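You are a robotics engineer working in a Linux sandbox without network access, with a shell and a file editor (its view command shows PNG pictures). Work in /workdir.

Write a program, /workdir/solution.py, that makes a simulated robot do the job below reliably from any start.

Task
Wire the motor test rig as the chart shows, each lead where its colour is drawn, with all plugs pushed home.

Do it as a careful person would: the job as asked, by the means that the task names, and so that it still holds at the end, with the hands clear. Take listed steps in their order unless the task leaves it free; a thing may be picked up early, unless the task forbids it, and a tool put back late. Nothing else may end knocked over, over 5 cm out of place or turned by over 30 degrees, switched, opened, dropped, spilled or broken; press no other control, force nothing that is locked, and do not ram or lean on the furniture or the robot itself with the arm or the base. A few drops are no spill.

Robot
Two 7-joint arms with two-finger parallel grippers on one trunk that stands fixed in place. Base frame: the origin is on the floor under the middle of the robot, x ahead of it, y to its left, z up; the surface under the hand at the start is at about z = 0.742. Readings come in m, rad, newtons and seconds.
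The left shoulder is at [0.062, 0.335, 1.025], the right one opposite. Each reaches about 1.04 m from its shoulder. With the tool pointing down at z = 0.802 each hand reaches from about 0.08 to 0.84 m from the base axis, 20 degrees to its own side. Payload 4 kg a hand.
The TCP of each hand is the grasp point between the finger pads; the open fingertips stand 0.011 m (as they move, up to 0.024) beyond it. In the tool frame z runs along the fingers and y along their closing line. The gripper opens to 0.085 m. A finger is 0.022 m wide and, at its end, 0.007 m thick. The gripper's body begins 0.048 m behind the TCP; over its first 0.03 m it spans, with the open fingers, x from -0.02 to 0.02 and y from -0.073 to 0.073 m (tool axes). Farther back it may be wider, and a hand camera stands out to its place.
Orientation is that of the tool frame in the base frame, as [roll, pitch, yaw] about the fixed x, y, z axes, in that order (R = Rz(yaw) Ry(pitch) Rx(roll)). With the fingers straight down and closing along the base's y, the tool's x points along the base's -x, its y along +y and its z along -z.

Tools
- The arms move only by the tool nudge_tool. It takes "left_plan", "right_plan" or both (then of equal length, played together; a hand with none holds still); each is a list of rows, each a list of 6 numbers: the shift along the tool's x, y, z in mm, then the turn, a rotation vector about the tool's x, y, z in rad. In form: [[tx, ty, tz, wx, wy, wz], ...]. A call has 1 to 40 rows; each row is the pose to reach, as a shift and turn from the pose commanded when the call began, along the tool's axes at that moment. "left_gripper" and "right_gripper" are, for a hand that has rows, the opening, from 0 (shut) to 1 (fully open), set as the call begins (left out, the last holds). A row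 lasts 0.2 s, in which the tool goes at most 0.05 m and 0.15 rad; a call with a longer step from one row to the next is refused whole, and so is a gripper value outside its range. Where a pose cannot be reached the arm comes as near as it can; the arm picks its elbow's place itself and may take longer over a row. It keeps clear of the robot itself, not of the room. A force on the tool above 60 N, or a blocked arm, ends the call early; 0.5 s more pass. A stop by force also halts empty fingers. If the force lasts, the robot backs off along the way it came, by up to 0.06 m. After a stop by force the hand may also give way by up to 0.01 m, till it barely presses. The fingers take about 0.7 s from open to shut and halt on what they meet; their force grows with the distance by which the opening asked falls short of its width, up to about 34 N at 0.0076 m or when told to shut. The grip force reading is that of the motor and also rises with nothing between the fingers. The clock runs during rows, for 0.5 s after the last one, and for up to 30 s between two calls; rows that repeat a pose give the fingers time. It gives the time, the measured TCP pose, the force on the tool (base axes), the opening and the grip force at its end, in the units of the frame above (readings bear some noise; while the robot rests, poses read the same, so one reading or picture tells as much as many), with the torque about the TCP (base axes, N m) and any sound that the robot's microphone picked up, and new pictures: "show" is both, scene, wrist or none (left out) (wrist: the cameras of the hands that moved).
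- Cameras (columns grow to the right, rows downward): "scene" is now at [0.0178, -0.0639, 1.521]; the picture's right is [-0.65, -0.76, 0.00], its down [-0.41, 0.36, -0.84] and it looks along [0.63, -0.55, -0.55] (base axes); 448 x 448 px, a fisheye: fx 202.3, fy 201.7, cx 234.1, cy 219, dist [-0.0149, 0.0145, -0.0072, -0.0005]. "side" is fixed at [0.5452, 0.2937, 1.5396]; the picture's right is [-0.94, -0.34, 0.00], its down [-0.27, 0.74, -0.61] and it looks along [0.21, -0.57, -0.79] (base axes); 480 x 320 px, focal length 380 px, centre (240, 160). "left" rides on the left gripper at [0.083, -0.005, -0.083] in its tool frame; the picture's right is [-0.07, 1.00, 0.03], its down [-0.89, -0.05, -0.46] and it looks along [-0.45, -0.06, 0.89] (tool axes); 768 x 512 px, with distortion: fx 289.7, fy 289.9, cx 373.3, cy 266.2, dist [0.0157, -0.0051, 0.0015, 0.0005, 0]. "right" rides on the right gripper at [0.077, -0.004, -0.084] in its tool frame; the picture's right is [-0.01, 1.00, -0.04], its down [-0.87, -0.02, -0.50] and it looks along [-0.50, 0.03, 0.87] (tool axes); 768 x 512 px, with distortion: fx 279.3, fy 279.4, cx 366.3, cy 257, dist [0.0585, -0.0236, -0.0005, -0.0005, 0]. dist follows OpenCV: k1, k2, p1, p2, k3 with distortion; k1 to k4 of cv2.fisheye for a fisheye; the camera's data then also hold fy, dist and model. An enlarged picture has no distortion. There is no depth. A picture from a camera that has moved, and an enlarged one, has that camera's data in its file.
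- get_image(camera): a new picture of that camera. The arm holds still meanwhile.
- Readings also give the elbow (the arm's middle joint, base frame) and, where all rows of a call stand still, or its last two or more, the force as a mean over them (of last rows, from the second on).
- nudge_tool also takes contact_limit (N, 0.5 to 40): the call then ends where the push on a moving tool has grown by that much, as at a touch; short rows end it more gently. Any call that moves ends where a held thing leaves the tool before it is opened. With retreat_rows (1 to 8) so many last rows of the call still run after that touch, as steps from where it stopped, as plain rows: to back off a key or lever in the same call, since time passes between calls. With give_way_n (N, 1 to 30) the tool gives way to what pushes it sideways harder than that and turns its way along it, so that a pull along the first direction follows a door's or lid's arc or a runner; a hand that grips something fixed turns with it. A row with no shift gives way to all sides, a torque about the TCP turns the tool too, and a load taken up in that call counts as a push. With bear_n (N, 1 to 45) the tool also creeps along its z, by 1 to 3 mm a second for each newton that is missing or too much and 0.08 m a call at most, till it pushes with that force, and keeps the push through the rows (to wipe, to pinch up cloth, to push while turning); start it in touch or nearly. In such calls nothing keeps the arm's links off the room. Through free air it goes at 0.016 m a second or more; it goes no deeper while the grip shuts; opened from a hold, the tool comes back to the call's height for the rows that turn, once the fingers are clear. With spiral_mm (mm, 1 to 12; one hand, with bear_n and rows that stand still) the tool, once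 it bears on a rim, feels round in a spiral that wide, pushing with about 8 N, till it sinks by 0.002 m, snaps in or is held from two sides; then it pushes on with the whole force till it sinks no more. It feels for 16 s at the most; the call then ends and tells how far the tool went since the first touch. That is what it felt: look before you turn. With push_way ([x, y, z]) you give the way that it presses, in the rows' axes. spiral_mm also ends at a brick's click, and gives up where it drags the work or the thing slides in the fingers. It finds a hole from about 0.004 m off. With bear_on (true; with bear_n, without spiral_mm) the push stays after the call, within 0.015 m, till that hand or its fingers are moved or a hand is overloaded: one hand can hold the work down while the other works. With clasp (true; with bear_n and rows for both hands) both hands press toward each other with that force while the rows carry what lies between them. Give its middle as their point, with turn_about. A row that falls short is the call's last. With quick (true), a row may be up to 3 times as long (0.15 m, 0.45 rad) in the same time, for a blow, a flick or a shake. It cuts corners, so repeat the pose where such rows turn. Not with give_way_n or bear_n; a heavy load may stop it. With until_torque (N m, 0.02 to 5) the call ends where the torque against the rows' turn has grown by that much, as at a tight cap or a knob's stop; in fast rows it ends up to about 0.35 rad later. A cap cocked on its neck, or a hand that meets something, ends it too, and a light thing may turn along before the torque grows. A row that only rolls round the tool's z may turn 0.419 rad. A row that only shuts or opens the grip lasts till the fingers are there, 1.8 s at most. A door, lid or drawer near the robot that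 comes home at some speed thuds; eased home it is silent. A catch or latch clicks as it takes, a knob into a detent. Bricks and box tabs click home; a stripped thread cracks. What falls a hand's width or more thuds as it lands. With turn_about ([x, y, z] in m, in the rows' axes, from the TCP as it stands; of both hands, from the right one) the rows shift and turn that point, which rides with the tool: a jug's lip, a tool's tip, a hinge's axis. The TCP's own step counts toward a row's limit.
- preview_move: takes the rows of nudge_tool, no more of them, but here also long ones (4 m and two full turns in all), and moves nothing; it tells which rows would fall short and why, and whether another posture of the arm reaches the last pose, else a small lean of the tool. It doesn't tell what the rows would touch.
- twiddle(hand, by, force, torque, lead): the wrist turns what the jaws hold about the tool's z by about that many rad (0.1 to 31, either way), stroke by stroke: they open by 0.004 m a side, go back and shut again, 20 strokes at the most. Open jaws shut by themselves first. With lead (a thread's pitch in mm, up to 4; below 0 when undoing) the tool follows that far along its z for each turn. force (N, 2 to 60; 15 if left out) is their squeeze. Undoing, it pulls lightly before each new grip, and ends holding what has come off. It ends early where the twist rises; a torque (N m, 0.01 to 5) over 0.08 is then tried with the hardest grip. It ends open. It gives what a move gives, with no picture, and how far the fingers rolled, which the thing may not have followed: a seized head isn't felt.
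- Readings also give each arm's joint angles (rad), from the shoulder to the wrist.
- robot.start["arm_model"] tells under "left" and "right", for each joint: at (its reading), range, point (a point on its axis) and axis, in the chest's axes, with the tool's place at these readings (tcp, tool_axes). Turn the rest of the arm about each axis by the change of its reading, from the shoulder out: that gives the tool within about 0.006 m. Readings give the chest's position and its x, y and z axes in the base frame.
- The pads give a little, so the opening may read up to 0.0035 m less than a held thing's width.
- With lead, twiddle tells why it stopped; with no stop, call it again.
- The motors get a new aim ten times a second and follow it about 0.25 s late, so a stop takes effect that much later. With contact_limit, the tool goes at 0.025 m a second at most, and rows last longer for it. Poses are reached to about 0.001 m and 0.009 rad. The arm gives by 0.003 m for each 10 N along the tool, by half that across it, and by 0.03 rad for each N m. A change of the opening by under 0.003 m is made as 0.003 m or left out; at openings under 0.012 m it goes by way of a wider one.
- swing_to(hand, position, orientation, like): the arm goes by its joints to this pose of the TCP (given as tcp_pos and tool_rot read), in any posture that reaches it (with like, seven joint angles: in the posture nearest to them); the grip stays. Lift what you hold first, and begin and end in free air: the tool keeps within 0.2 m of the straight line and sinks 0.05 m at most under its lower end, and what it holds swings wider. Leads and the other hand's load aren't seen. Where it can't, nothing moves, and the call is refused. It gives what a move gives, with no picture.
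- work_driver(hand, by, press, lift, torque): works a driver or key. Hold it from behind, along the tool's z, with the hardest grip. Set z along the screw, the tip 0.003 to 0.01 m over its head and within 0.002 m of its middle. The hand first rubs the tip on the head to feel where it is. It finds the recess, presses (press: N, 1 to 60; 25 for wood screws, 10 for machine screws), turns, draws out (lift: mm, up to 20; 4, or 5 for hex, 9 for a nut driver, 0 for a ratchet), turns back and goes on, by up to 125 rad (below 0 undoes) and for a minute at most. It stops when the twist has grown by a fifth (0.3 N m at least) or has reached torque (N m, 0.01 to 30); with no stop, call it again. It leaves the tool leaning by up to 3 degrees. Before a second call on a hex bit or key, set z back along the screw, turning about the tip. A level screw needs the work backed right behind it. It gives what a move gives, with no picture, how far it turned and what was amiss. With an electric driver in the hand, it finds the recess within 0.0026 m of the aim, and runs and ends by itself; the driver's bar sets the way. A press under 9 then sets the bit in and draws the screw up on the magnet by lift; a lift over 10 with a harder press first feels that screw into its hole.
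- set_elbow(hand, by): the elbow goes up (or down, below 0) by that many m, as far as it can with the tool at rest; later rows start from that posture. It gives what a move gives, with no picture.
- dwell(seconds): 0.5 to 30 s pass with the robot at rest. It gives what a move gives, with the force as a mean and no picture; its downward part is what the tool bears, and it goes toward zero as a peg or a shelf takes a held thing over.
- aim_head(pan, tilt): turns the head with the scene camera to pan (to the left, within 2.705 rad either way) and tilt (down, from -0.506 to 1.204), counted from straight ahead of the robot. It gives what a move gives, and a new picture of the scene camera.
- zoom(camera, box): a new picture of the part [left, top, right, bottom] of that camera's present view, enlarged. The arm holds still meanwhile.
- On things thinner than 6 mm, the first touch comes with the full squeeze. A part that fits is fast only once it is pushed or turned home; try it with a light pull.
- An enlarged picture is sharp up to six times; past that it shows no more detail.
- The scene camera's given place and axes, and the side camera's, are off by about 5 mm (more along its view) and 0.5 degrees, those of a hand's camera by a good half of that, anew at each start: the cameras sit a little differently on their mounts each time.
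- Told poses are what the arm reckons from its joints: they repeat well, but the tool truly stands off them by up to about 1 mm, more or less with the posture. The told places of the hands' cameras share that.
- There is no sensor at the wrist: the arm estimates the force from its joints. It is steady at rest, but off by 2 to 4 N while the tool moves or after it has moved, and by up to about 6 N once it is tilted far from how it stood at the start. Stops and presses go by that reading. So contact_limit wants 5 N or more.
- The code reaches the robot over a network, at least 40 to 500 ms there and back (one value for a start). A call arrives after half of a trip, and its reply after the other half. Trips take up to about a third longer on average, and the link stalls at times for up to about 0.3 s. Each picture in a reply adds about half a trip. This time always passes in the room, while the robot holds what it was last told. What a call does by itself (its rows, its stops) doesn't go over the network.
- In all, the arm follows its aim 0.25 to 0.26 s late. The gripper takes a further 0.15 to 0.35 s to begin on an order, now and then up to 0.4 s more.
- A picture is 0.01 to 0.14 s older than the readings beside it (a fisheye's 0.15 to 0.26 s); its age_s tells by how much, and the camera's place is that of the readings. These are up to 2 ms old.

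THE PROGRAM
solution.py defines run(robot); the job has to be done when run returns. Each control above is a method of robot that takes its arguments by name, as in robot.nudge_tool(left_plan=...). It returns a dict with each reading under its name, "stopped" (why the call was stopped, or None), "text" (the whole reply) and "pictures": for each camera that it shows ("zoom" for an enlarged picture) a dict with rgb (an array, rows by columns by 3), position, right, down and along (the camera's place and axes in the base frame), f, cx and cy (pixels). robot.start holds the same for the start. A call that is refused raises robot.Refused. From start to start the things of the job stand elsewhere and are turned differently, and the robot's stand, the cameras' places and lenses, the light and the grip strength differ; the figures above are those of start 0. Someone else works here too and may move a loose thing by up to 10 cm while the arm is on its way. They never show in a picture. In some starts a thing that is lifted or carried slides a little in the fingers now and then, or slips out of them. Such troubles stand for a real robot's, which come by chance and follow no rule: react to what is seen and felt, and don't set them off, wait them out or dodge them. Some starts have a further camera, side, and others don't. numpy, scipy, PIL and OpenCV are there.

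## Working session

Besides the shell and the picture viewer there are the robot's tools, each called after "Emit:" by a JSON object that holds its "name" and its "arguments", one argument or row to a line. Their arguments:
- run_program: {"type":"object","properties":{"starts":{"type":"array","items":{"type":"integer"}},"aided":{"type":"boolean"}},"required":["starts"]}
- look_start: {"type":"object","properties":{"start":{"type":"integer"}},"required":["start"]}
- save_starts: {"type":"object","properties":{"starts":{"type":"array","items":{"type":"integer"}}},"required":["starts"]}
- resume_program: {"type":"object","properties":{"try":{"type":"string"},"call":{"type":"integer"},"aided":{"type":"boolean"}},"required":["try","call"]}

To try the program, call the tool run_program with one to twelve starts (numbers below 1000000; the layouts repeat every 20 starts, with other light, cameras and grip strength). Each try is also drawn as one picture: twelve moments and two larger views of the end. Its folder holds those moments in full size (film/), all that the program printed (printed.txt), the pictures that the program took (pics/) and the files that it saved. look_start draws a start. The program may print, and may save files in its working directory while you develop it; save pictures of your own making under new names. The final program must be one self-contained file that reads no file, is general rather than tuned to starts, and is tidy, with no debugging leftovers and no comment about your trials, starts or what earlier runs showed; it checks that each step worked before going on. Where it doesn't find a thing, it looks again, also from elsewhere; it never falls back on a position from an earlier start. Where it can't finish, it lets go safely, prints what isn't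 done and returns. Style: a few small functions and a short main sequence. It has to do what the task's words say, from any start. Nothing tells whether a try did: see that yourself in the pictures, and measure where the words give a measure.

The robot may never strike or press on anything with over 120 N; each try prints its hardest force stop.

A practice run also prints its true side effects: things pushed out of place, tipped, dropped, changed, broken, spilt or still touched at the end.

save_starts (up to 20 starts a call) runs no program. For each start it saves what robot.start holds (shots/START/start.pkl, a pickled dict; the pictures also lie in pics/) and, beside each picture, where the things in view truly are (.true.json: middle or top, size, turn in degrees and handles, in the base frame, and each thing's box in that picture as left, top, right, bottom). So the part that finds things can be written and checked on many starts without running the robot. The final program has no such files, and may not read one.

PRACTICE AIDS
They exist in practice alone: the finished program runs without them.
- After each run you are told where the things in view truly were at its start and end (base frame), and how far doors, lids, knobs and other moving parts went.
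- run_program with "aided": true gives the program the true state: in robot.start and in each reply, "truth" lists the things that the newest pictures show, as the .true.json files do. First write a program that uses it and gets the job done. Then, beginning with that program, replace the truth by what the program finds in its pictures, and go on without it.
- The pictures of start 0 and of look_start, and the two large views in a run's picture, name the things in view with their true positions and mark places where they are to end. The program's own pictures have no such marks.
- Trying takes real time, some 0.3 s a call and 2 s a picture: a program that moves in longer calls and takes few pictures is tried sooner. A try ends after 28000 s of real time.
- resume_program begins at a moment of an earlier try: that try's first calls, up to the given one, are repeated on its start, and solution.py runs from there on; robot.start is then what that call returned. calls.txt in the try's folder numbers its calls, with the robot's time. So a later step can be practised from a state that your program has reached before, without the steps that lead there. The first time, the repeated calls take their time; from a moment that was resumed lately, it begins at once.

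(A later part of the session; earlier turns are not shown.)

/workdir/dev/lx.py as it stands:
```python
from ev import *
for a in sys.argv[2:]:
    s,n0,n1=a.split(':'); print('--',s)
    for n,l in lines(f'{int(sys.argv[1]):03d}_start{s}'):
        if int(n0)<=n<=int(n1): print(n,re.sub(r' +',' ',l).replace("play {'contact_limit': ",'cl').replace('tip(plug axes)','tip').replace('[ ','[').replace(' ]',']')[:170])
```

```bash
cd /workdir/dev; cat src/60_plan.py src/70_hands.py
```

```text
# ---------------------------------------------------------------- planning

# tool: the pose to grip in; held: the plug's pose in the tool's frame; square: the pads hold its body square to its axis.
Grasp = namedtuple('Grasp', 'cost tool held opening square')
# socket and seated (the plug's pose in it) are None where the plug has to be laid out afresh first.
Plan = namedtuple('Plan', 'cost grasp socket seated')
COST = attrgetter('cost')
PLAY = 8        # how much wider than what they take the fingers open


def random_grips(plug_pose, count):
    """Poses of the fingertips' middle at random points of a plug, and whether each closes square to its axis."""
    square = RANDOM.random(count) < 0.5
    across = (plug_pose @ pose(turn=np.outer(range(0, 360, 5), Z)))[:, :3, 0]
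    line = np.where(square[:, None], RANDOM.choice(across[abs(across[:, 2]) < 0.45], count),
                    unit(unit(RANDOM.normal(size=(count, 3)) * [1, 1, 0]) + RANDOM.normal(0, 0.15, (count, 1)) * Z))
    skeleton = np.r_[np.outer(range(-12, 30, 3), Z), np.outer(range(11, 17), X) + SLEEVE * Z]
    frames = pose(carry(plug_pose, np.where(square[:, None], GRIP * Z, RANDOM.choice(skeleton, count))))
    down = unit(np.cross(line, np.cross(line, Z)))
    frames[:, :3, :3] = np.stack([np.cross(line, down), line, down], 2)
    aside, depth, lean = RANDOM.uniform((-10, 2, -62), (10, 14, 62), (count, 3)).T
    near_upright = np.where(square, 1, RANDOM.uniform(0.2, 0.8, count))
    return frames @ pose(turn=np.outer(lean * near_upright, Y)) @ pose(np.outer(aside, X) + np.outer(depth * near_upright, Z)), square


def close_on(plug_pose, grips):
    """For each grip: where the plug's middle lies between the pads, its width there, and how poorly it is held."""
    x, y, z = np.moveaxis(carry(np.float32(np.linalg.inv(grips) @ plug_pose), np.float32(PLUG_POINTS)), -1, 0)
    within = np.minimum(11 - abs(x), -z)
    sides = np.array([y, -y])
    reach = sides.max(2, where=within > -2, initial=0)
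    touching = ramp(sides - reach[..., None], -2.5, 0) * ramp(within, -1, 2) + 1e-9
    touch = ((x + 1j * z) * touching).sum(2) / touching.sum(2)
    width = reach.sum(0)
    offset = 2 * abs(touch[0] - touch[1]) / (width + 4)
    scant = 2.5 / np.sqrt(1 + touching.sum(2).min(0)) + 8 / (ramp(within, 0, 3).sum(1) + 0.1)
    shallow = 1.5 * ramp((within * touching).max(2).min(0), 3.2, 0.5)
    grazing = 0.8 * ramp(within.max(1, where=(sides > reach[..., None] + 2).any(0), initial=-9), -4.5, -2)
    return (reach[0] - reach[1]) / 2, width, offset + scant + shallow + grazing


def random_grasps(terrain, plug_pose, clutter, count=2000):
    """Those of many random grasps of a plug that keep off the rig; they cost more the more clutter they would catch."""
    grips, square = random_grips(plug_pose, count)
    play, gaps = RANDOM.uniform(4, PLAY + 4, count).clip(5, PLAY), np.full(count, np.inf)
    for _ in range(2):      # the second time lifted off the ground
        grips = pose(np.outer((1.2 - gaps).clip(0, 15), Z)) @ grips
        middle, width, cost = close_on(plug_pose, grips)
        grips, opening = grips @ pose(np.outer(middle, Y)), width + play
        tools = grips @ pose(np.outer(-fingertip(width), Z))
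        gaps = terrain.finger_gaps(tools, opening, 1)
    cost = cost + 0.4 * (PLAY - play)
    clear = np.flatnonzero((gaps > 0.9) & (cost < 7) & (opening < 65))
    cost[clear] += sum(0.5 * (terrain.finger_gaps(tools[clear], opening[clear], margin) < -3) for margin in (3, 5))
    x, y, z = np.moveaxis(carry(np.linalg.inv(tools[clear]), RANDOM.permutation(clutter)[:400]), -1, 0)
    caught = (abs(x) < 12) & (abs(abs(y) - width[clear, None] / 2 - 8) < 7) & (z < fingertip(0) + 1)
    cost[clear] += 4 - 4 * np.exp(-caught.sum(1) * max(len(clutter) / 400, 1) / 50)
    held = np.linalg.inv(tools) @ plug_pose
    skew = abs(held[:, 1, 2]) * np.hypot(held[:, 0, 2], held[:, 2, 2])        # only corners are pinched
    return [Grasp(cost[i] + 2 * skew[i], tools[i], held[i], opening[i], square[i] and abs(held[i, 1, 3]) < 0.3) for i in clear]


def grasps(terrain, plug_pose, clutter, failed):
    """The best grasps of a plug, one for each way to turn the hand. Those like the tool poses that failed cost more."""
    found = {}
    for grasp in sorted(sum((random_grasps(terrain, plug_pose, clutter) for _ in range(8)), []), key=COST):
        kind = (grasp.square, *np.round(grasp.held[0, :3] * (4 if grasp.square else 1.5)), *np.round(5 * grasp.tool[:2, 2]))
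        if kind not in found and terrain.room(grasp.tool) > 5:
            alike = sum(apart(tool, grasp.tool)[0] < 20 and abs(tool[:3, 1] @ grasp.tool[:3, 1]) > 0.9 for tool in failed)
            found[kind] = grasp._replace(cost=grasp.cost + alike)
    return list(found.values())


def reach_cost(arm, tool):
    """How awkward it is for an arm to come down to a pose; infinite if it can't."""
    return max(arm.postures(pose(height * Z) @ tool)[1].min(initial=np.inf) for height in (0, 60))


def insertions(arm, grasp, sockets, leeway=0):
    """The ways to put a plug that is held by its body straight into a socket, all but the last mm of leeway.

    Best are those with the cord to the back and the camera looking down along the pin.
    """
    slant = np.degrees(np.arctan2(grasp.held[0, 2], grasp.held[2, 2]))      # of the pin, toward the camera's side
    if not grasp.square or not -100 - leeway < slant < 60:
        return
    turns = np.arange(-180, 180, 10)
    for socket in sockets:
        seats = pose(SOCKETS[socket] + 15 * Z, np.outer(turns, Z)) @ facing(0 * Z, -Z, Y)
        tools = pose(leeway * Z) @ seats @ np.linalg.inv(grasp.held)
        room = arm.terrain.room(tools)
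        costs = np.minimum((turns / 70) ** 2, 3) + np.interp(slant, (-66, -45, -20, -5, 10, 30), (0, 1, 1, 0, 0, 1.5))
        costs += (ramp(room, 30, 0) + (arm.terrain.finger_gaps(tools, 17, 3) < 3)) / 2
        for i in np.flatnonzero((arm.terrain.finger_gaps(tools, 15, 1) > 0) & (room > 3)):
            cost = costs[i] + 0.6 * reach_cost(arm, tools[i]) + apart(tools[i], grasp.tool)[0] / 300
            yield Plan(cost, grasp, socket, seats[i])


def best_plan(arm, candidates, sockets, detour):
    """The cheapest thing for an arm to do with a plug; laying it out afresh costs the detour."""
    best = Plan(np.inf, None, None, None)
    for grasp in candidates:
        cost = 1.3 * grasp.cost + 0.4 * reach_cost(arm, grasp.tool)
        if cost + 0.5 < best.cost:
            plans = [plan._replace(cost=cost + plan.cost) for plan in insertions(arm, grasp, sockets)]
            best = min([best, Plan(cost + detour + 1 + grasp.tool[2, 2], grasp, None, None)] + plans, key=COST)
    return best


# ---------------------------------------------------------------- handling plugs

CARRY_HEIGHT, HOIST_HEIGHT = 125, 440
SNAG = 14       # the pull (N) at which a carried lead counts as caught


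def close_gently(arm):
    """Shuts the fingers in stages, drawing back by as much as their tips reach out meanwhile."""
    for opening in np.arange(arm.width - 10, 20, -10):
        if arm.width < opening + 11:
            arm.move(arm.aim @ pose((fingertip(arm.width) - fingertip(opening)) * Z))
        arm.grip(opening)
    arm.grip(0)


def pick(arm, grasp, tolerance):
    """Takes a plug, if the fingers come that near their aim, and lifts it a little. Returns its pose in the hand."""
    arm.grip(grasp.opening)
    arm.travel(arm.above(grasp.tool, max(CARRY_HEIGHT, grasp.tool[2, 3] + 45)))
    arm.move(pose(30 * Z) @ grasp.tool)
    if arm.move(grasp.tool, step=4, contact_limit=8):
        if apart(arm.tool, grasp.tool)[0] > tolerance:
            raise Setback('something is in the way of the fingers')
        arm.move(pose(Z) @ arm.aim)
    close_gently(arm)
    miss = difference(arm.tool, grasp.tool)[0] * [1, 0, 1]
    if arm.width < (6 if grasp.opening > 16 else 1.5):
        let_go(arm)
        raise Setback('the fingers missed the plug')
    lift, pull = (45, 40) if (grasp.tool @ grasp.held)[2, 2] < -0.9 else (22, SNAG)     # an upright plug may sit tight
    arm.move(pose(lift * Z) @ arm.aim, step=5, contact_limit=pull)
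    return pose(miss) @ grasp.held


def see_in_hand(arm, held, colour):
    """The pose in the tool's frame of a plug that is held by its body, as the hand's camera sees it unless cords hide it."""
    if not 9 < arm.width < 18:
        raise Setback('the plug has slipped')
    view = arm.picture(carry(arm.tool @ held, 15 * Z)[0], 45)
    view.camera = np.linalg.inv(arm.tool) @ view.camera
    matcher = Matcher(view, arm.grey, held[:3, 3])

    def judge(poses, blur):
        shift, slant, roll = (np.linalg.norm(poses[:, :3, i] - held[:3, i], axis=1) for i in (3, 2, 1))
        doubt = np.log1p(shift ** 2 / 2 + (slant / 0.07) ** 2) + (roll / 0.6) ** 2 + poses[:, 1, 3] ** 2 / 3
        end_on = ramp(np.linalg.norm(unit(poses[:, :3, 3] - view.camera[:3, 3]) - poses[:, :3, 2], axis=1), 0.18, 0.09)
        return matcher.fits(poses, colour, blur) - (0.05 + 0.13 * end_on) * doubt      # a lit end looks like a plug end on

    pivot = carry(held, GRIP * Z)
    starts = np.r_[pose(pivot, np.outer(range(-32, 33, 4), Y)) @ pose(-pivot) @ held,
                   nudged(held, RANDOM.normal(size=(16, 7)) * np.outer(range(16), (0.3, 0, 0.3, 0, 0.7, 0, 1.5)))]
    best = best_apart(judge, refine(judge, starts, (1.5, 0.3, 1.5, 0, 4, 0, 6), (1.5, 1, 1, 0.7, 0.5, 0.3, 0.3, 0.2)), 0.5, 1)
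    return best[0] if judge(best, 0.5)[0] > 0.25 else held


def let_go(arm, play=PLAY):
    """Opens the fingers and draws them out from under any cord."""
    arm.grip(min(arm.width + play, FULL_OPENING))
    arm.move(pose(25 * Z) @ arm.aim, step=7)
    arm.move(pose(15 * Z) @ arm.aim @ pose(-30 * Z), step=10, opening=min(arm.width + 20, FULL_OPENING))
    arm.rise(CARRY_HEIGHT + 15)


def withdraw(arm):
    """Gently puts down what the hand holds, right where it is, and lifts the hand clear."""
    if arm.holding:
        drop = min(arm.terrain.finger_gaps(arm.tool, arm.width + PLAY, 5), arm.terrain.room(arm.tool))
        arm.move(pose(-max(drop - 6, 0) * Z) @ arm.aim, step=5, contact_limit=SNAG)
        let_go(arm)
    arm.rise(CARRY_HEIGHT + 15)


def laying_poses(arm, held, spot):
    """Tool poses that lay the held plug on a spot, and their costs: low where it lies flat and points away."""
    inward = arm.inward(spot)
    turn, lean, aside = np.transpose(list(product(range(0, 360, 20), range(-10, 51, 10), range(-40, 41, 10))))
    tools = pose(turn=np.outer(lean, np.cross(Z, inward)) + np.outer(aside, inward)) @ pose(turn=np.outer(turn, Z)) @ pose(turn=180 * X)
    tools[:, :3, 3] = spot - (tools @ held)[:, :3, 3]
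    lift = 1.5 - np.minimum(arm.terrain.gaps(tools @ held, PLUG_POINTS, 1), arm.terrain.finger_gaps(tools, arm.width + PLAY, 3))
    tools[:, 2, 3] += lift
    pins = (tools @ held)[:, :3, 2]
    costs = lift / 4 + 1.5 * (pins @ inward + 1) ** 2 + 3 * abs(pins[:, 2]) + 99 * (arm.terrain.room(tools) < 8)
    return [(costs[i] + 0.8 * arm.posture(tools[i])[1] + 0.2 * reach_cost(arm, tools[i]), tools[i]) for i in np.argsort(costs)[:500]]


def lay_down(arm, held, spot):
    """Lays the held plug on a spot. Returns its pose there."""
    cost, tool = min(laying_poses(arm, held, spot), key=lambda choice: choice[0])
    if cost > 99:
        raise Setback('there is no way to lay the plug down')
    arm.travel(arm.above(tool, spot[2] + 85), contact_limit=SNAG)
    if not arm.holding:
        raise Setback('the plug has left the fingers')
    arm.move(tool, step=5, contact_limit=8)
    laid = arm.tool @ held
    let_go(arm)
    return laid


def put_aside(arm, held, spots):
    """Lays the held plug on a spot or, where cords hold it back, nearer to the sockets. Returns where it was left."""
    place = arm.tool[:3, 3]
    for spot in [*spots, np.clip(place, (-280, 170, 0), (280, 170, 0)), LEDGES[abs(LEDGES - place)[:, 0].argmin()]]:
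        if arm.holding:
            with suppress(Setback):
                return lay_down(arm, held, spot)
    left = arm.tool @ held
    withdraw(arm)
    return pose(-arm.terrain.gaps(left, PLUG_POINTS, 1) * Z) @ left


def hoist(arm, spot):
    """Lifts a whole lead clear by the held plug and lets it hang over the mat, beside a spot."""
    arm.rise(HOIST_HEIGHT - 100, contact_limit=SNAG)
    tools = pose(turn=np.outer((0, 20, 40, 60), np.cross(Z, arm.inward(spot)))) @ arm.aim
    for place in (arm.aim[:2, 3], spot[:2] - [200 * np.sign(spot[0]), 0]):
        tools[:, :3, 3] = *place, HOIST_HEIGHT
        arm.travel(min(tools, key=lambda tool: arm.posture(tool)[1]), contact_limit=SNAG)


def insert(arm, grasp, colour, socket):
    """Puts the held plug into a socket as far as it goes freely, feeling for the hole if need be, and lets go."""
    held = see_in_hand(arm, grasp.held, colour)
    plan = min(insertions(arm, grasp._replace(held=held), [socket], leeway=4), key=COST, default=None)
    if plan is None:
        raise Setback('the plug has turned too far in the fingers')
    arm.travel(pose(60 * Z) @ plan.seated @ np.linalg.inv(held), contact_limit=SNAG)
    arm.snapped = False
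    for width, enough in ((3, 8.5), (5, 12)):
        arm.move(pose(34 * Z) @ plan.seated @ np.linalg.inv(held), step=5, contact_limit=SNAG)
        held = see_in_hand(arm, held, colour)
        tool = plan.seated @ np.linalg.inv(held)
        if arm.terrain.gaps(tool, HAND_POINTS, 5) < -3:
            break
        arm.move(pose(23 * Z) @ tool, step=4, contact_limit=8)
        arm.move(arm.aim @ np.linalg.inv(arm.tool) @ tool, step=1.5, contact_limit=7)
        if 7.5 < arm.tool[2, 3] - tool[2, 3] < 24:
            arm.play([arm.aim] * 3, bear_n=16, spiral_mm=width, push_way=(-arm.aim[2, :3]).tolist())
        if arm.snapped or arm.tool[2, 3] - tool[2, 3] < enough:
            return let_go(arm, 5)
    arm.move(pose(45 * Z) @ arm.aim, step=5, contact_limit=SNAG)
    raise Setback('the pin did not find the socket')


def point_at(arm, place):
    """Brings the shut fingers over a place, as upright as they reach. Returns the pose in which they would touch it."""
    inward = arm.inward(place)
    tools = [facing(place, -Z - lean * inward, -inward) @ pose(-fingertip(0) * Z) for lean in (0, 0.1, 0.2, 0.3, 0.45)]
    tool = next((tool for tool in tools if reach_cost(arm, tool) < np.inf), tools[-1])
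    arm.travel(arm.above(tool, CARRY_HEIGHT + (10 if arm.shut else 45)))
    if not arm.shut:
        arm.grip(0)
    if arm.holding:
        raise Setback('a cord is between the fingers')
    arm.move(pose(20 * Z) @ tool)
    return tool


def tip_height(arm, place):
    """How high the shut fingers' tips stand over a place."""
    return (place - carry(arm.tool, fingertip(0) * Z)[0]) @ arm.tool[:3, 2] - 5 * abs(arm.tool[:2, 2]).sum()


def push_in(arm, place):
    """Loads the plug under the fingers little by little, only lightly while it could tip over. Tells if it gave way.

    The arm strays outward under load, so it is led inward, and it rocks from side to side lest the pin bind.
    Once the plug slides it gets little more load: what stops it then is a cord, which must not be crushed.
    """
    start, inward = arm.aim, arm.inward(place)
    aside, most, sliding, arm.snapped = 0.7 * np.cross(inward, Z), 43, False, False
    for step in range(1, 23):
        stopped = arm.move(pose(step * (0.4 * inward - 2 * Z) + aside) @ start, step=1)
        proud = tip_height(arm, place)
        if sliding := sliding or arm.snapped or proud < 3.2:
            most = min(most, max(arm.push + 5.5, 19))
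        else:
            aside = -aside
        if stopped or proud < 0.3 or arm.push > np.interp(proud, (6.5, 9), (most, 15)):
            break
    return sliding


def press(arm, socket):
    """Presses a socket's plug in with the shut fingers and feels whether it stays home, wiping off cords that lie on it.

    Returns how far it stands proud: 0 if it is home, None if there is no plug.
    """
    place, inward = SOCKETS[socket] + 30 * Z, arm.inward(SOCKETS[socket])
    tool, pushed = point_at(arm, place), False
    for wipe in (0, 11, -11, 0, None):
        arm.move(pose(-13 * Z) @ tool, step=3, contact_limit=8)
        proud = tip_height(arm, place)
        if proud < 1 or wipe is None or (proud > 12.5 if wipe else pushed):
            return None if proud < -2 else 0 if proud < 1 else proud
        if wipe:
            arm.move(pose(13 * inward + wipe * np.cross(inward, Z) - 2 * Z) @ arm.aim, step=4)
            arm.move(pose(8 * Z) @ arm.aim, step=4)
        else:
            pushed = push_in(arm, place)
        arm.move(pose((proud + 6) * Z) @ tool, step=8)


def twist(arm, socket, by):
    """Loosens a plug and turns it in its socket, so that its sleeve draws out a cord that is caught under it."""
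    tool = facing(SOCKETS[socket] + (21 + FINGERTIP) * Z, -Z, Y)
    arm.grip(24)
    arm.travel(arm.above(tool, CARRY_HEIGHT))
    if not arm.move(tool, step=4, contact_limit=8):
        arm.grip(0)
        for lift in range(6, 20, 2):
            if arm.tool[2, 3] < tool[2, 3] + 4:
                arm.move(pose(lift * Z) @ tool, step=1.5)
        arm.move(pose(5 * Z) @ tool, step=2)
        arm.twiddle(by)
    let_go(arm, 4)


def feel_height(arm):
    """Corrects the rig's height by touching its top beside the nearest sockets, until two touches agree."""
    heights = []
    for place in sorted(SOCKETS - 24 * Y, key=lambda place: np.linalg.norm(carry(arm.rig, place) - arm.shoulder))[:6]:
        arm.move(pose(-10 * Z) @ point_at(arm, place), step=2, contact_limit=8)
        height = tip_height(arm, place)
        arm.rise(CARRY_HEIGHT + 10)
        if abs(height) < 2.5 and any(abs(height - other) < 0.7 for other in heights):
            arm.rig = arm.rig @ pose(height * Z)
            return
        heights.append(height)


def clear_socket(arm, socket):
    """Pushes cords off a socket. Returns whether there were any."""
    for sweeps in range(3):
        way = cord_across(arm, socket)
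        if way is None:
            return sweeps > 0
        way = way * (-1) ** (sweeps // 2) * [17, 21, 0]
        tool = point_at(arm, SOCKETS[socket] - way + Z)
        tool = pose((1 - arm.terrain.finger_gaps(tool, 0, 1)).clip(0, 6) * Z) @ tool
        arm.move(tool, step=4, contact_limit=8)
        arm.move(pose(2 * way) @ arm.aim, step=4, contact_limit=8)
        arm.rise(CARRY_HEIGHT + 10)
    return True
```

```bash
cd /workdir/dev; cat src/80_job.py; cat dbg.py; cat sub.py
```

```text
# ---------------------------------------------------------------- the job

PATIENCE = 8    # how many tries a plug gets before its lead is laid out afresh; a search of the bench counts as three


class Job:
    """What is known of the work so far, and the arm that is at work."""

    def __init__(self, robot):
        self.robot, self.terrain = robot, Terrain()
        self.arms = [Arm(robot, side, self.terrain) for side in ('left', 'right')]
        self.arm = self.chart = None
        self.ready = []             # the arms that know just where the rig stands
        self.filled = set()         # sockets with their plug pushed home
        self.to_pull = {}           # sockets whose plug has to come out again, and how far it stands proud
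        self.disturbed = set()      # sockets that have been worked on since they were last felt
        self.seen = []              # what may be loose plugs
        self.tried = []             # poses in which the tool has gripped, or of plugs that it could not grip
        self.patience = PATIENCE
        self.detour = 5             # the cost of laying a plug out: it grows when that was tried, and falls otherwise

    def get_bearings(self):
        for arm in self.arms:
            arm.park()
        rig = find_rig(self.robot)
        self.chart = read_chart(self.robot, rig)
        for arm in self.arms:
            arm.rig = rig
        far, near = sorted(self.arms, key=lambda arm: -np.linalg.norm(carry(rig, 100 * Y) - arm.shoulder))
        self.attempt(self.prepare, far)
        self.prepare(near)
        for x in (-260, 0, 260):
            with suppress(Setback):
                self.scan(np.array([x, 150, 0]), 135, range(5))

    def prepare(self, arm):
        self.use(arm)
        calibrate(arm)
        feel_height(arm)
        self.ready.append(arm)

    def use(self, arm):
        """Sets an arm to work, with the other one out of its way."""
        if self.arm not in (None, arm):
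            self.arm.park()
        self.arm = arm

    def open_sockets(self, colour):
        return [socket for socket in range(10) if self.chart[socket] == colour and socket not in self.filled]

    def open_colours(self):
        return set(filter(self.open_sockets, range(5)))

    def priority(self, colour):
        """How soon a lead is to be wired: sooner if it is black, which is hard to find again, later if it would cover plugs."""
        left, right = SOCKETS[self.chart == colour, 0]
        covered = sum(left - 20 < plug.pose[0, 3] < right + 20 and plug.pose[1, 3] < 135
                      for plug in distinct(self.seen) if plug.fit > 0.3 and plug.colour in self.open_colours() - {colour})
        urgency = max((self.urgency(plug) for plug in self.seen if plug.colour == colour), default=0)
        return urgency + 0.2 * (colour == 0) - 0.12 * covered

    def tries(self, plug):
        return sum(np.linalg.norm((tool - plug.pose)[:2, 3]) < 25 for tool in self.tried)

    def urgency(self, plug):
        """Sure, untried plugs go first; of those, the ones that would be dragged, get covered or hold their lead back."""
        far = ramp(np.linalg.norm(SOCKETS[self.chart == plug.colour] - plug.pose[:3, 3], axis=1).min(), 200, 500)
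        return min(plug.fit, 0.55) - 0.06 * self.tries(plug) + 0.3 * far + 0.07 * (plug.pose[1, 3] < 135) + 0.25 * (plug.pose[2, 2] < -0.9)

    def scan(self, target, radius, colours):
        """Renews what is known of the plugs round a place. Returns the pictures' matchers and the plugs found."""
        reach = radius * np.array([1.1, 0.85])
        self.seen = [plug for plug in self.seen if plug.colour not in colours or np.linalg.norm(plug.pose[:2, 3] - target[:2]) > 52]
        matchers = look_round(self.arm, target, radius)
        found = [plug for colour in colours for plug in find_plugs(matchers, self.terrain, self.terrain.space(target, *reach), colour)]
        found = distinct(plug for plug in found if plug.fit > 0.05 and not self.socket_under(plug) & self.filled)
        self.seen += found
        return matchers, found

    def socket_under(self, plug):
        return set(np.flatnonzero(np.linalg.norm(SOCKETS + 20 * Z - plug.pose[:3, 3], axis=1) < 13))

    def inspect(self, colour, least):
        """Looks closely at the likeliest plugs of a colour, until one fits that well at least.

        Returns it with points on the cords and plugs round it, or None.
        """
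        def likely(plugs):
            return sorted((plug for plug in plugs if plug.colour == colour and plug.fit - 0.04 * self.tries(plug) > least),
                          key=self.urgency, reverse=True)

        for _ in range(4):
            for rough in likely(self.seen)[:1]:
                matchers, found = self.scan(rough.pose[:3, 3], 62, self.open_colours())
                for plug in likely(plug for plug in found if apart(plug.pose, rough.pose)[0] < 15 + 35 * plug.fit):
                    others = [carry(other.pose, PLUG_POINTS) for other in found if other is not plug and other.fit > 0.3]
                    return plug, np.concatenate([cord_points(matchers, plug.pose)] + others)

    def locate(self, colour):
        """Inspects the next plug of a colour. Where none is known the bench is searched, and poorer fits will do."""
        for socket in self.to_pull.keys() & self.open_sockets(colour):
            return standing_plug(self.arm, self.terrain, colour, SOCKETS[socket] + (15 + self.to_pull[socket]) * Z)
        middle = SOCKETS[self.chart == colour, 0].mean() + RANDOM.uniform(-40, 40)
        places = [(middle + x, y, 0) for x in (0, -250, 250, -500, 500) for y in (110, 20, 250) if abs(middle + x) < 400]
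        places.sort(key=lambda place: np.hypot(place[0] - middle, 2.2 * (place[1] - 110)))
        for place, least in zip([None] + places, np.linspace(0.3, 0.06, 1 + len(places))):
            with suppress(Setback):
                if place:
                    self.patience -= 3 / len(places)
                    self.scan(np.array(place), 125, [colour])
                if found := self.inspect(colour, least):
                    return found
        raise Setback(f'no {COLOURS[colour]} plug was found')

    def plan(self, colour):
        """Finds a plug and plans what to do with it, changing arms if the other one does much better."""
        for change in (5, np.inf):
            plug, clutter = self.locate(colour)
            candidates = grasps(self.terrain, plug.pose, clutter, self.tried)
            sockets = [] if self.socket_under(plug) else self.open_sockets(colour)
            plans = {arm: best_plan(arm, candidates, sockets, self.detour) for arm in self.ready}
            arm = min(plans, key=lambda arm: min(plans[arm].cost, 99) + (0 if arm is self.arm else change))
            if arm is self.arm:
                break
            self.use(arm)
        if plans[arm].grasp is None:
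            self.tried.append(plug.pose)
            raise Setback('the plug cannot be gripped where it lies')
        return plug, plans[arm]

    def advance(self, colour, hoisting):
        """Puts a plug of a colour into its socket, or lays it where that can be done."""
        plug, plan = self.plan(colour)
        if plan.socket is not None and apart(plug.pose, plan.seated)[0] > 40 and clear_socket(self.arm, plan.socket):
            plug, plan = self.plan(colour)
        arm, sockets = self.arm, np.flatnonzero(self.chart == colour)
        anchor = next((SOCKETS[i] for i in sockets if i in self.filled), (SOCKETS[sockets].mean(0) + plug.pose[:3, 3]) / 2)
        spots = [free_spot(arm, anchor)] if plan.socket is None else []
        self.tried.append(plan.grasp.tool)
        self.detour += 1.5 if spots else -1.5
        self.disturbed |= self.socket_under(plug)
        held = pick(arm, plan.grasp, 9 if spots else 4)
        self.seen = [other for other in self.seen if other is not plug]
        with suppress(Setback):
            arm.rise(CARRY_HEIGHT, contact_limit=SNAG)
            if not spots:
                self.disturbed.add(plan.socket)
                return insert(arm, plan.grasp._replace(held=held), colour, plan.socket)
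            if hoisting:
                hoist(arm, spots[0])
        self.seen.append(Plug(put_aside(arm, held, spots), colour, 1))

    def push_home(self, socket):
        """Presses a socket's plug home, if it has one, turning it to and fro where it stays proud. Notes how that went."""
        for by in (1.7, -3.4, 5.1, -6.8, None):
            proud = press(self.arm, socket)
            self.note(socket, proud == 0, proud)
            self.arm.rise(CARRY_HEIGHT + 10)
            if not (by and proud and proud < 9):
                break
            twist(self.arm, socket, by)
        if proud is None:       # its lead may hang on the fingers
            self.arm.grip(30)
            self.arm.rise(300, contact_limit=25)

    def note(self, socket, done, proud):
        """Notes that a socket is done, or else that it is empty (proud is None) or that its plug has to come out."""
        self.filled.discard(socket)
        self.to_pull.pop(socket, None)
        if done:
            self.filled.add(socket)
            self.start_afresh()
        elif proud is None:     # its plug may lie beside it
            self.seen.append(Plug(facing(SOCKETS[socket], X, Y), self.chart[socket], 0.4))
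        else:
            self.to_pull[socket] = proud
        self.terrain.chart(self.filled)

    def start_afresh(self):
        self.tried, self.patience, self.detour = [], PATIENCE, 5

    def attempt(self, step, *arguments):
        """Does a step and tells whether it worked. If not, the hand gently puts down what it holds and draws back."""
        with suppress(Setback, self.robot.Refused):
            step(*arguments)
            return True
        for arm in self.arms:
            with suppress(Setback, self.robot.Refused):
                withdraw(arm)
        return False

    def try_plug(self, colour, hoisting=False):
        self.attempt(self.advance, colour, hoisting)
        while self.disturbed:
            self.attempt(self.push_home, self.disturbed.pop())

    def wire(self, colour):
        """Works on a lead. Where an end stays caught, the other end is unplugged to draw it free, then a neighbour."""
        own = set(np.flatnonzero(self.chart == colour))
        for holders in (own, self.filled - own, set()):
            self.start_afresh()
            while self.open_sockets(colour) and self.patience > 0:
                self.patience -= 1
                self.try_plug(colour)
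            if self.open_sockets(colour) and holders & self.filled:
                socket = min(holders & self.filled, key=lambda socket: abs(socket - self.open_sockets(colour)[0]) + 2 * RANDOM.random())
                self.note(socket, False, 0)
                self.try_plug(self.chart[socket], hoisting=socket in own)

    def wire_all(self):
        """Works on each open lead, then feels every socket, since cords may have pulled plugs out. Tells if all are home."""
        waiting = self.open_colours()
        while waiting:
            colour = max(waiting, key=self.priority)
            waiting.remove(colour)
            self.wire(colour)
        return all([self.attempt(self.push_home, socket) for socket in range(10)]) and not self.open_colours()


def run(robot):
    job = Job(robot)
    if any(job.attempt(job.get_bearings) for _ in range(3)):
        any(job.wire_all() for _ in range(4))
    for arm in job.arms:
        job.attempt(arm.park)
    missing = [socket + 1 for socket in range(10) if socket not in job.filled]
    print(f'Not done: no plug is home in the sockets {missing}, counted from the supply.' if missing else 'All plugs are home.')


# ---- development wrapper
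import pickle as _pk, time as _tm, traceback as _tb
np.set_printoptions(precision=1, suppress=True, linewidth=200)
_L = open('log.txt', 'w'); _D = open('ev.pkl', 'wb'); _S = dict(t=0, n=0, views=[], text='', truth=None)
def _log(*a): print(f"[{_S['n']} {_S['t']:.0f}s]", *a, file=_L, flush=True)
def _pack(v): return dict(png=cv2.imencode('.jpg', v.rgb, [1, 96])[1], f=v.f, centre=v.centre, camera=v.camera)
def _ev(kind, **k): _pk.dump(dict(kind=kind, n=_S['n'], views=[_pack(v) for v in _S['views']], **k), _D); _D.flush()
def _wrap(owner, name, after=None, clear=False):
    old = owner[name] if isinstance(owner, dict) else getattr(owner, name)
    def new(*a, **k):
        if clear: _S['views'] = []
        r = old(*a, **k)
        after(r, *a, **k)
        return r
    owner.__setitem__(name, new) if isinstance(owner, dict) else setattr(owner, name, new)
def _p(p): return f"{COLOURS[p.colour]} {p.fit:.2f} at {p.pose[:3,3]} pin {p.pose[:3,2]} sl {p.pose[:3,0]}"
def _slant(h): return round(np.degrees(np.arctan2(h[0, 2], h[2, 2])), 1)
_G = globals()
_wrap(Arm, 'picture', lambda r, *a: _S['views'].append(r))
_wrap(Setback, '__init__', lambda r, s, m: _log('SETBACK', m, '<', ' '.join(f.name for f in _tb.extract_stack()[-9:-2] if f.name not in ('new',))))
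_sw = Arm.swing
def _swing(arm, tool, joints): _log('  swing', np.round(apart(arm.tool, tool)), arm.joints - joints, 'hold' * int(arm.holding)); _sw(arm, tool, joints)
Arm.swing = _swing
def _play(r, arm, tools, *a, **k):
    if r or 'bear_n' in k or 'out of reach' in _S['text']:
        _log('  play', {x: k[x] for x in k if x != 'push_way'}, (r or '').split('hand): ')[-1].split(';')[0].replace('the force on the tool changed by as much as was asked', 'TOUCH').replace('it sank and bears again, or is held from two sides', 'SANK')[:80], 'OUT' * ('out of reach' in _S['text']), 'at', arm.tool[:3, 3], 'd', arm.tool[:3, 3] - tools[-1][:3, 3], 'F', arm.force @ arm.rig[:3, :3], 'w', round(arm.width, 1))
_wrap(Arm, 'play', _play)
_wrap(_G, 'read_chart', lambda r, *a: _log('chart', r))
_wrap(_G, 'calibrate', lambda r, arm: (_log('calibrated', arm.side, arm.rig[:3, 3], arm.grey), _S.update(views=[]), _ev('cal', side=arm.side, rig=arm.rig, mount=arm.mount, grey=arm.grey)))
def _scan(r, job, target, radius, colours):
    if radius > 100: _log('SURVEY', target.round(), ' | '.join(f'{COLOURS[p.colour]} {p.fit:.2f} {p.pose[:3,3].round().astype(int)}' for p in r[1])); _ev('survey', plugs=[tuple(p) for p in r[1]], grey=job.arm.grey, target=target, colours=list(colours))
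    else: _log('  scan', target.round(), ' | '.join(f'{COLOURS[p.colour]} {p.fit:.2f}' for p in r[1])); _ev('scan', plugs=[tuple(p) for p in r[1]], grey=job.arm.grey, target=target); _S['target'] = target
_wrap(Job, 'scan', _scan, True)
_wrap(_G, 'standing_plug', lambda *a: None, True)
_wrap(Job, 'locate', lambda r, job, c: (_log('INSPECT', job.arm.side, _p(r[0]), 'PULL' * bool(job.to_pull), 'moved', round(np.linalg.norm(_S['target'] - r[0].pose[:3, 3]))), _ev('inspect', plug=tuple(r[0]), rough=(pose(_S['target']), c, 1), clutter=np.float32(r[1]), grey=job.arm.grey, filled=job.filled)))
_wrap(Job, 'plan', lambda r, job, rough: (_log(f' plan {r[1].cost:.1f} grasp {r[1].grasp.cost:.1f} o{r[1].grasp.opening:.0f} sq{int(r[1].grasp.square)} slant', _slant(r[1].grasp.held), 'z', r[1].grasp.tool[:3, 2], 'socket', r[1].socket, None if r[1].socket is None else r[1].seated[:2, 0]), _S.update(views=[]), _ev('plan', grasp=tuple(r[1].grasp), socket=r[1].socket)))
_wrap(_G, 'pick', lambda r, arm, g, t: _log(' picked w', round(arm.width, 1), 'miss', (r - g.held)[:3, 3], 'F', arm.force))
_wrap(Arm, 'read', lambda r, arm, reply: setattr(arm, 'force', np.array(reply[arm.side + '_wrist_force'])))
_th = tip_height; _S['steps'] = []
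_wrap(_G, 'tip_height', lambda r, arm, p: _S['steps'].append(f"{arm.push:.0f}:{r:.1f}" + '*' * ('snap' in _S['text'].partition('heard:')[2])))
_pi = push_in
def push_in(arm, p, *a):
    _S['steps'] = _S['steps'][-1:]; r = _pi(arm, p, *a)
    _log('  pushed', round(_th(arm, p), 1), 'F', arm.push, r, *_S['steps']); return r
_wrap(Arm, 'twiddle', lambda r, arm, by: _log(' TWIST', by, [l for l in _S['text'].split('\n') if l.startswith(('fingers', 'stopped'))], round(arm.width, 1)))
_wrap(_G, 'put_aside', lambda r, *a: _log(' left', r[:3, 3]))
_wrap(_G, 'hoist', lambda *a: _log(' HOISTED'))
_wrap(Job, 'note', lambda r, j, s, d, p: s in j.to_pull and _log(' REJECT', s))
_wrap(Matcher, 'fits', lambda r, *a: _S.update(fit=r[0]))
_wrap(_G, 'see_in_hand', lambda r, arm, held, c: (_log(f" in hand {_S['fit']:.2f} d", (r - held)[:3, 3], 'tip(plug axes)', ((carry(r, TIP * Z) - carry(held, TIP * Z)) @ held[:3, :3])[0], 'slant', _slant(held), _slant(r), 'w', round(arm.width, 1)), _ev('hand', plug=(r, c, _S['fit']), held=held, grey=arm.grey, tool=arm.tool)), True)
_wrap(_G, 'lay_down', lambda r, *a: _log(' laid', r[:3, 3], 'pin', r[:3, 2]))
_wrap(_G, 'press', lambda r, arm, s, *a: _log(' PRESS', s, r if r is None else round(r, 1), 'h', round(tip_height(arm, SOCKETS[s] + 30 * Z), 1), arm.snapped))
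_wrap(_G, 'cord_across', lambda r, arm, s: (r is None or _log(' CORD across', s, r), _ev('socket', socket=s, way=r)), True)
_wrap(_G, 'feel_height', lambda r, arm: (_log(' felt', arm.rig[2, 3]), _ev('cal', side=arm.side, rig=arm.rig, mount=arm.mount, grey=arm.grey)))
_wrap(Job, '__init__', lambda r, job, robot: _S.update(job=job))
class _R:
    def __init__(s, r): s._r = r
    def __getattr__(s, n):
        f = getattr(s._r, n)
        if n in ('start', 'Refused'): return f
        def call(**k):
            _S['n'] += 1
            if _S['t'] > _S.get('cap', 4800): raise TimeoutError
            try: r = f(**k)
            except s._r.Refused as e: _log('  REFUSED', n, str(e)[:300]); raise
            if r.get('stopped') and n != 'nudge_tool': _log('  STOPPED', n, r['stopped'][:200], _S['job'].arm and _S['job'].arm.tool[:3].tolist())
            _S['t'] = r.get('time_s', _S['t']); _S['text'] = r.get('text', '')
            for l in _S['text'].split('\n'):
                if 'sound' in l.lower() or 'heard' in l.lower(): _log('  ', l[:100])
            return r
        return call
_run = run
def run(robot):
    t = _tm.time()
    try: _run(_R(robot))
    except TimeoutError: print('TIME', sorted(_S['job'].filled))
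    except Exception: _log(_tb.format_exc()); print(_tb.format_exc()[-600:])
    _S['cap'] = 1e9
    with suppress(Exception):
        assert "test" not in _G
        job = _S['job']; job.attempt(lambda: (_ for _ in ()).throw(Setback('end'))); _S['views'] = []
        for x in (-130, 130): job.arm.look(np.array([x, 70, 30]), 0.5 * Y - Z, 400, 150)
        _ev('end'); job.arm.park()
    _log('END real', round(_tm.time() - t), 'cpu', round(_tm.process_time())); print('sim', round(_S['t']), 'real', round(_tm.time() - t), 'cpu', round(_tm.process_time()))
def sub(f,*pairs):
    p='/workdir/dev/'+f; s=open(p).read()
    for a,b in zip(pairs[::2],pairs[1::2]):
        if isinstance(a,tuple):
            i=s.index(a[0]); j=s.index(a[1],i) if a[1] else len(s); s=s[:i]+b+s[j:]
        else:
            assert s.count(a)==1,(s.count(a),a); s=s.replace(a,b)
    open(p,'w').write(s)
```

```bash
cd /workdir/dev; python3 lx.py 036 415:150:310 | cut -c1-220; awk 'length>120 {print FILENAME": "FNR": "length}' src/*.py | wc -l
```

```text
-- 415
156 scan [112. 220. 9.] orange 1.28 | blue 1.14
156 INSPECT right blue 1.14 at [108.9 213. 6.1] pin [0.6 0.8 0.] sl [-0.8 0.6 -0.1] moved 9
156 plan 2.2 grasp 1.0 o21 sq1 slant -79.1 z [0.1 0.1 -1.] socket 9 [0.2 1.]
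163 cl8} TOUCH at [98.9 198.7 37.8] d [1.7 0.5 10.6] F [1.6 -0.2 2.6] w 20.8
163 SETBACK something is in the way of the fingers < wire_all wire try_plug attempt advance pick
171 scan [217. 92. 6.] yellow 1.35 | yellow 0.07
177 scan [109. 213. 6.] orange 1.25 | blue 0.50 | blue 0.09 | blue 0.06
183 scan [74. 166. 8.] orange 1.26 | blue 0.94
183 INSPECT right blue 0.94 at [79.1 170.7 5.3] pin [0.9 -0.4 -0.] sl [0.4 0.9 -0.1] moved 8
183 plan 2.2 grasp 0.9 o21 sq1 slant -81.0 z [0.1 -0.1 -1.] socket 9 [0.2 1.]
189 cl8} TOUCH at [62.8 178.4 48.3] d [-1.1 0.1 21.5] F [1.4 0.9 2.9] w 20.8
189 SETBACK something is in the way of the fingers < wire_all wire try_plug attempt advance pick
196 scan [79. 171. 5.] orange 1.28 | blue 1.22
196 INSPECT right blue 1.22 at [72. 167.7 6.9] pin [0.8 -0.6 0.] sl [0.6 0.8 -0.1] moved 8
196 plan 3.6 grasp 1.9 o21 sq1 slant -83.9 z [0.1 -0.1 -1.] socket 9 [0.3 0.9]
202 cl8} TOUCH at [60.8 177.3 49.8] d [0.9 -0.1 22.7] F [1.8 0.5 2.6] w 20.8
202 SETBACK something is in the way of the fingers < wire_all wire try_plug attempt advance pick
209 scan [72. 168. 7.] orange 1.29 | blue 1.25
209 INSPECT right blue 1.25 at [69.9 168.1 6.5] pin [0.7 -0.7 0.1] sl [0.7 0.7 0.] moved 2
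209 plan 4.9 grasp 2.8 o20 sq1 slant -85.5 z [0.1 -0.1 -1.] socket 9 [0.3 0.9]
215 cl8} TOUCH at [57.7 179.2 47.9] d [-0.3 -0.5 21.2] F [1.4 -0.3 1.4] w 20.8
215 SETBACK something is in the way of the fingers < wire_all wire try_plug attempt advance pick
222 scan [70. 168. 7.] orange 1.25 | blue 1.24 | blue 0.14
222 INSPECT right blue 1.24 at [69.7 165.4 7.2] pin [0.7 -0.7 0.1] sl [0.7 0.7 -0.1] moved 3
222 plan 3.9 grasp 1.4 o57 sq0 slant -154.4 z [0.1 0.1 -1.] socket None None
228 cl8} TOUCH at [72.3 162. 40.1] d [-2.3 3.4 13.9] F [0.9 -0.4 -0.5] w 56.8
228 SETBACK something is in the way of the fingers < wire_all wire try_plug attempt advance pick
235 scan [70. 165. 7.] orange 1.21 | blue 1.20 | orange 0.25
235 INSPECT right blue 1.20 at [84.9 163.6 7.3] pin [0.5 -0.9 0.1] sl [0.9 0.5 -0.1] moved 15
235 plan 4.5 grasp 0.7 o20 sq1 slant -95.3 z [-0.1 -0.1 -1.] socket None None
241 cl8} TOUCH at [81.3 176.1 48.8] d [0.6 0.5 22.1] F [0.8 1.4 1.3] w 24.8
241 SETBACK something is in the way of the fingers < wire_all wire try_plug attempt advance pick
243 play {} the held thing left the tool at [147.5 114.7 150.9] d [0.3 0.2 -0.2] F [-0.4 0.1 -0.1] w 19.2
244 SETBACK the hand was held up on its way < locate inspect scan look_round look travel
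250 scan [85. 164. 7.] orange 1.19 | blue 0.76 | blue 0.66
250 INSPECT right blue 0.76 at [105.2 152. 13.7] pin [-0.9 0.2 0.3] sl [0.3 -0.2 0.9] moved 24
250 plan 4.8 grasp 1.9 o21 sq1 slant -72.6 z [-0.6 0.1 -0.8] socket 9 [1. 0.]
257 cl8} TOUCH at [116.9 150.5 30.1] d [-0.8 -0.2 1.9] F [-0.3 1.2 2.3] w 22.4
260 picked w 12.0 miss [2.3 0. 2.3] F [0.7 0.1 -1.6]
262 in hand 0.83 d [8.5 -0.2 -0.9] tip [-7.3 -1.1 -8.9] slant -72.6 -62.6 w 12.0
262 SETBACK the plug has turned too far in the fingers < <genexpr> wire_all wire try_plug attempt advance insert
268 laid [118.8 171.1 12.7] pin [-0.5 0.9 -0.1]
268 left [118.8 171.1 12.7]
273 PRESS 9 None h -13.2 False
282 scan [81. 166. 6.] orange 1.23 | blue 1.09 | blue 0.84 | orange 0.08
282 INSPECT right blue 1.09 at [64.3 161.7 7.] pin [0.7 -0.7 0.1] sl [0.7 0.7 -0.1] moved 18
282 plan 4.1 grasp 2.0 o21 sq1 slant -91.7 z [0. 0. -1.] socket 9 [0.3 0.9]
290 picked w 12.8 miss [-0.5 0. 0.] F [1.5 -1. -2.6]
292 in hand 0.62 d [0.4 -0.4 0.4] tip [-0.4 -0.4 -0.4] slant -91.7 -91.7 w 12.4
296 in hand 0.61 d [-0.4 -0.4 -0.3] tip [-0.3 -0.4 0.4] slant -91.7 -90.5 w 12.4
298 cl7} TOUCH at [238.5 -6.5 92.4] d [0.1 0.4 16.1] F [-0.9 1.4 -0.9] w 12.4
299 play {'bear_n': 16, 'spiral_mm': 3} SANK at [240.1 -7.6 79.6] d [1.7 -1.1 -12.8] F [1. 2.6 0.] w 12.4
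308 cl8} TOUCH at [220.2 -0.2 99.1] d [0.2 -0.2 18.3] F [-0.6 1.5 1.7] w 0.0
39
```

```bash
cd /workdir; for d in runs/036_* runs/029_*; do echo $d $(grep -c "in the way of the fingers" $d/log.txt); done; grep -h -B1 "in the way of the fingers" runs/036_*/log.txt runs/029_*/log.txt | grep play | cut -c1-200
```

```text
runs/036_start400 1
runs/036_start402 0
runs/036_start405 0
runs/036_start406 0
runs/036_start407 1
runs/036_start408 0
runs/036_start411 1
runs/036_start414 0
runs/036_start415 6
runs/036_start416 0
runs/036_start417 0
runs/036_start427 2
runs/029_start300 1
runs/029_start302 0
runs/029_start303 2
runs/029_start304 0
runs/029_start305 0
runs/029_start306 2
runs/029_start307 0
runs/029_start312 0
runs/029_start313 0
runs/029_start314 3
runs/029_start318 1
runs/029_start319 0
[525 1206s]   play {'contact_limit': 8} TOUCH  at [238.8 207.1  39. ] d [-0.4  1.4 12.3] F [ 1.  -1.   1.9] w 20.0
[361 803s]   play {'contact_limit': 8} TOUCH  at [167.2  94.4  34.4] d [-0.6  1.2  9. ] F [0.1 0.8 3.2] w 56.0
[193 461s]   play {'contact_limit': 8} TOUCH  at [-41.5 127.6  42.2] d [-0.9  1.8  4. ] F [-0.5  5.2 -1. ] w 25.2
[163 383s]   play {'contact_limit': 8} TOUCH  at [ 98.9 198.7  37.8] d [ 1.7  0.5 10.6] F [ 1.6 -0.2  2.6] w 20.8
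[189 446s]   play {'contact_limit': 8} TOUCH  at [ 62.8 178.4  48.3] d [-1.1  0.1 21.5] F [1.4 0.9 2.9] w 20.8
[202 477s]   play {'contact_limit': 8} TOUCH  at [ 60.8 177.3  49.8] d [ 0.9 -0.1 22.7] F [1.8 0.5 2.6] w 20.8
[215 507s]   play {'contact_limit': 8} TOUCH  at [ 57.7 179.2  47.9] d [-0.3 -0.5 21.2] F [ 1.4 -0.3  1.4] w 20.8
[228 538s]   play {'contact_limit': 8} TOUCH  at [ 72.3 162.   40.1] d [-2.3  3.4 13.9] F [ 0.9 -0.4 -0.5] w 56.8
[241 569s]   play {'contact_limit': 8} TOUCH  at [ 81.3 176.1  48.8] d [ 0.6  0.5 22.1] F [0.8 1.4 1.3] w 24.8
[714 1415s]   play {'contact_limit': 8} TOUCH  at [ 57.7 152.6  34. ] d [-0.4 -0.6  6.1] F [1.5 1.1 3. ] w 25.6
[729 1444s]   play {'contact_limit': 8} TOUCH  at [ 75.9 148.1  40.1] d [-0.6  0.7 10. ] F [0.6 2.4 1.5] w 21.6
[1166 2618s]   play {'contact_limit': 8} TOUCH  at [227.4 193.4  34.6] d [ 1.  -0.   4.9] F [2.7 4.3 3.8] w 20.0
[121 284s]   play {'contact_limit': 8} TOUCH  at [-102.5   96.8   36.5] d [-1.9 -1.8  5.8] F [ 1.5 -0.7  1.8] w 16.8
[498 1067s]   play {'contact_limit': 8} TOUCH  at [170.3  89.8  36.5] d [-0.5 -0.3  6.8] F [0.5 2.1 2.1] w 20.9
[565 1262s]   play {'contact_limit': 8} TOUCH  at [-22.1  93.4  40.2] d [ 0.4 -0.3  7.1] F [ 0.2 -0.   2.2] w 18.1
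[599 1330s]   play {'contact_limit': 8} TOUCH  at [-50.6  97.7  39.4] d [-0.1 -0.1  9.5] F [ 0.8 -0.5  3.5] w 21.5
[382 769s]   play {'contact_limit': 8} TOUCH  at [-54.2 127.3  52.4] d [ 0.2 -0.4 10.2] F [1.4 1.  2.3] w 20.0
[395 796s]   play {'contact_limit': 8} TOUCH  at [-51.6 124.9  51.5] d [-0.1  0.2 11.5] F [1.2 0.1 1.9] w 20.5
[1240 2236s]   play {'contact_limit': 8} TOUCH  at [178.1  -9.6 105.5] d [-0.5 -0.2 12.5] F [ 0.7 -0.3  0.6] w 20.0
[455 1037s]   play {'contact_limit': 8} TOUCH  at [  6.3 155.7  37.2] d [-0.   0.2  9.2] F [-0.4  1.   3. ] w 20.8
```

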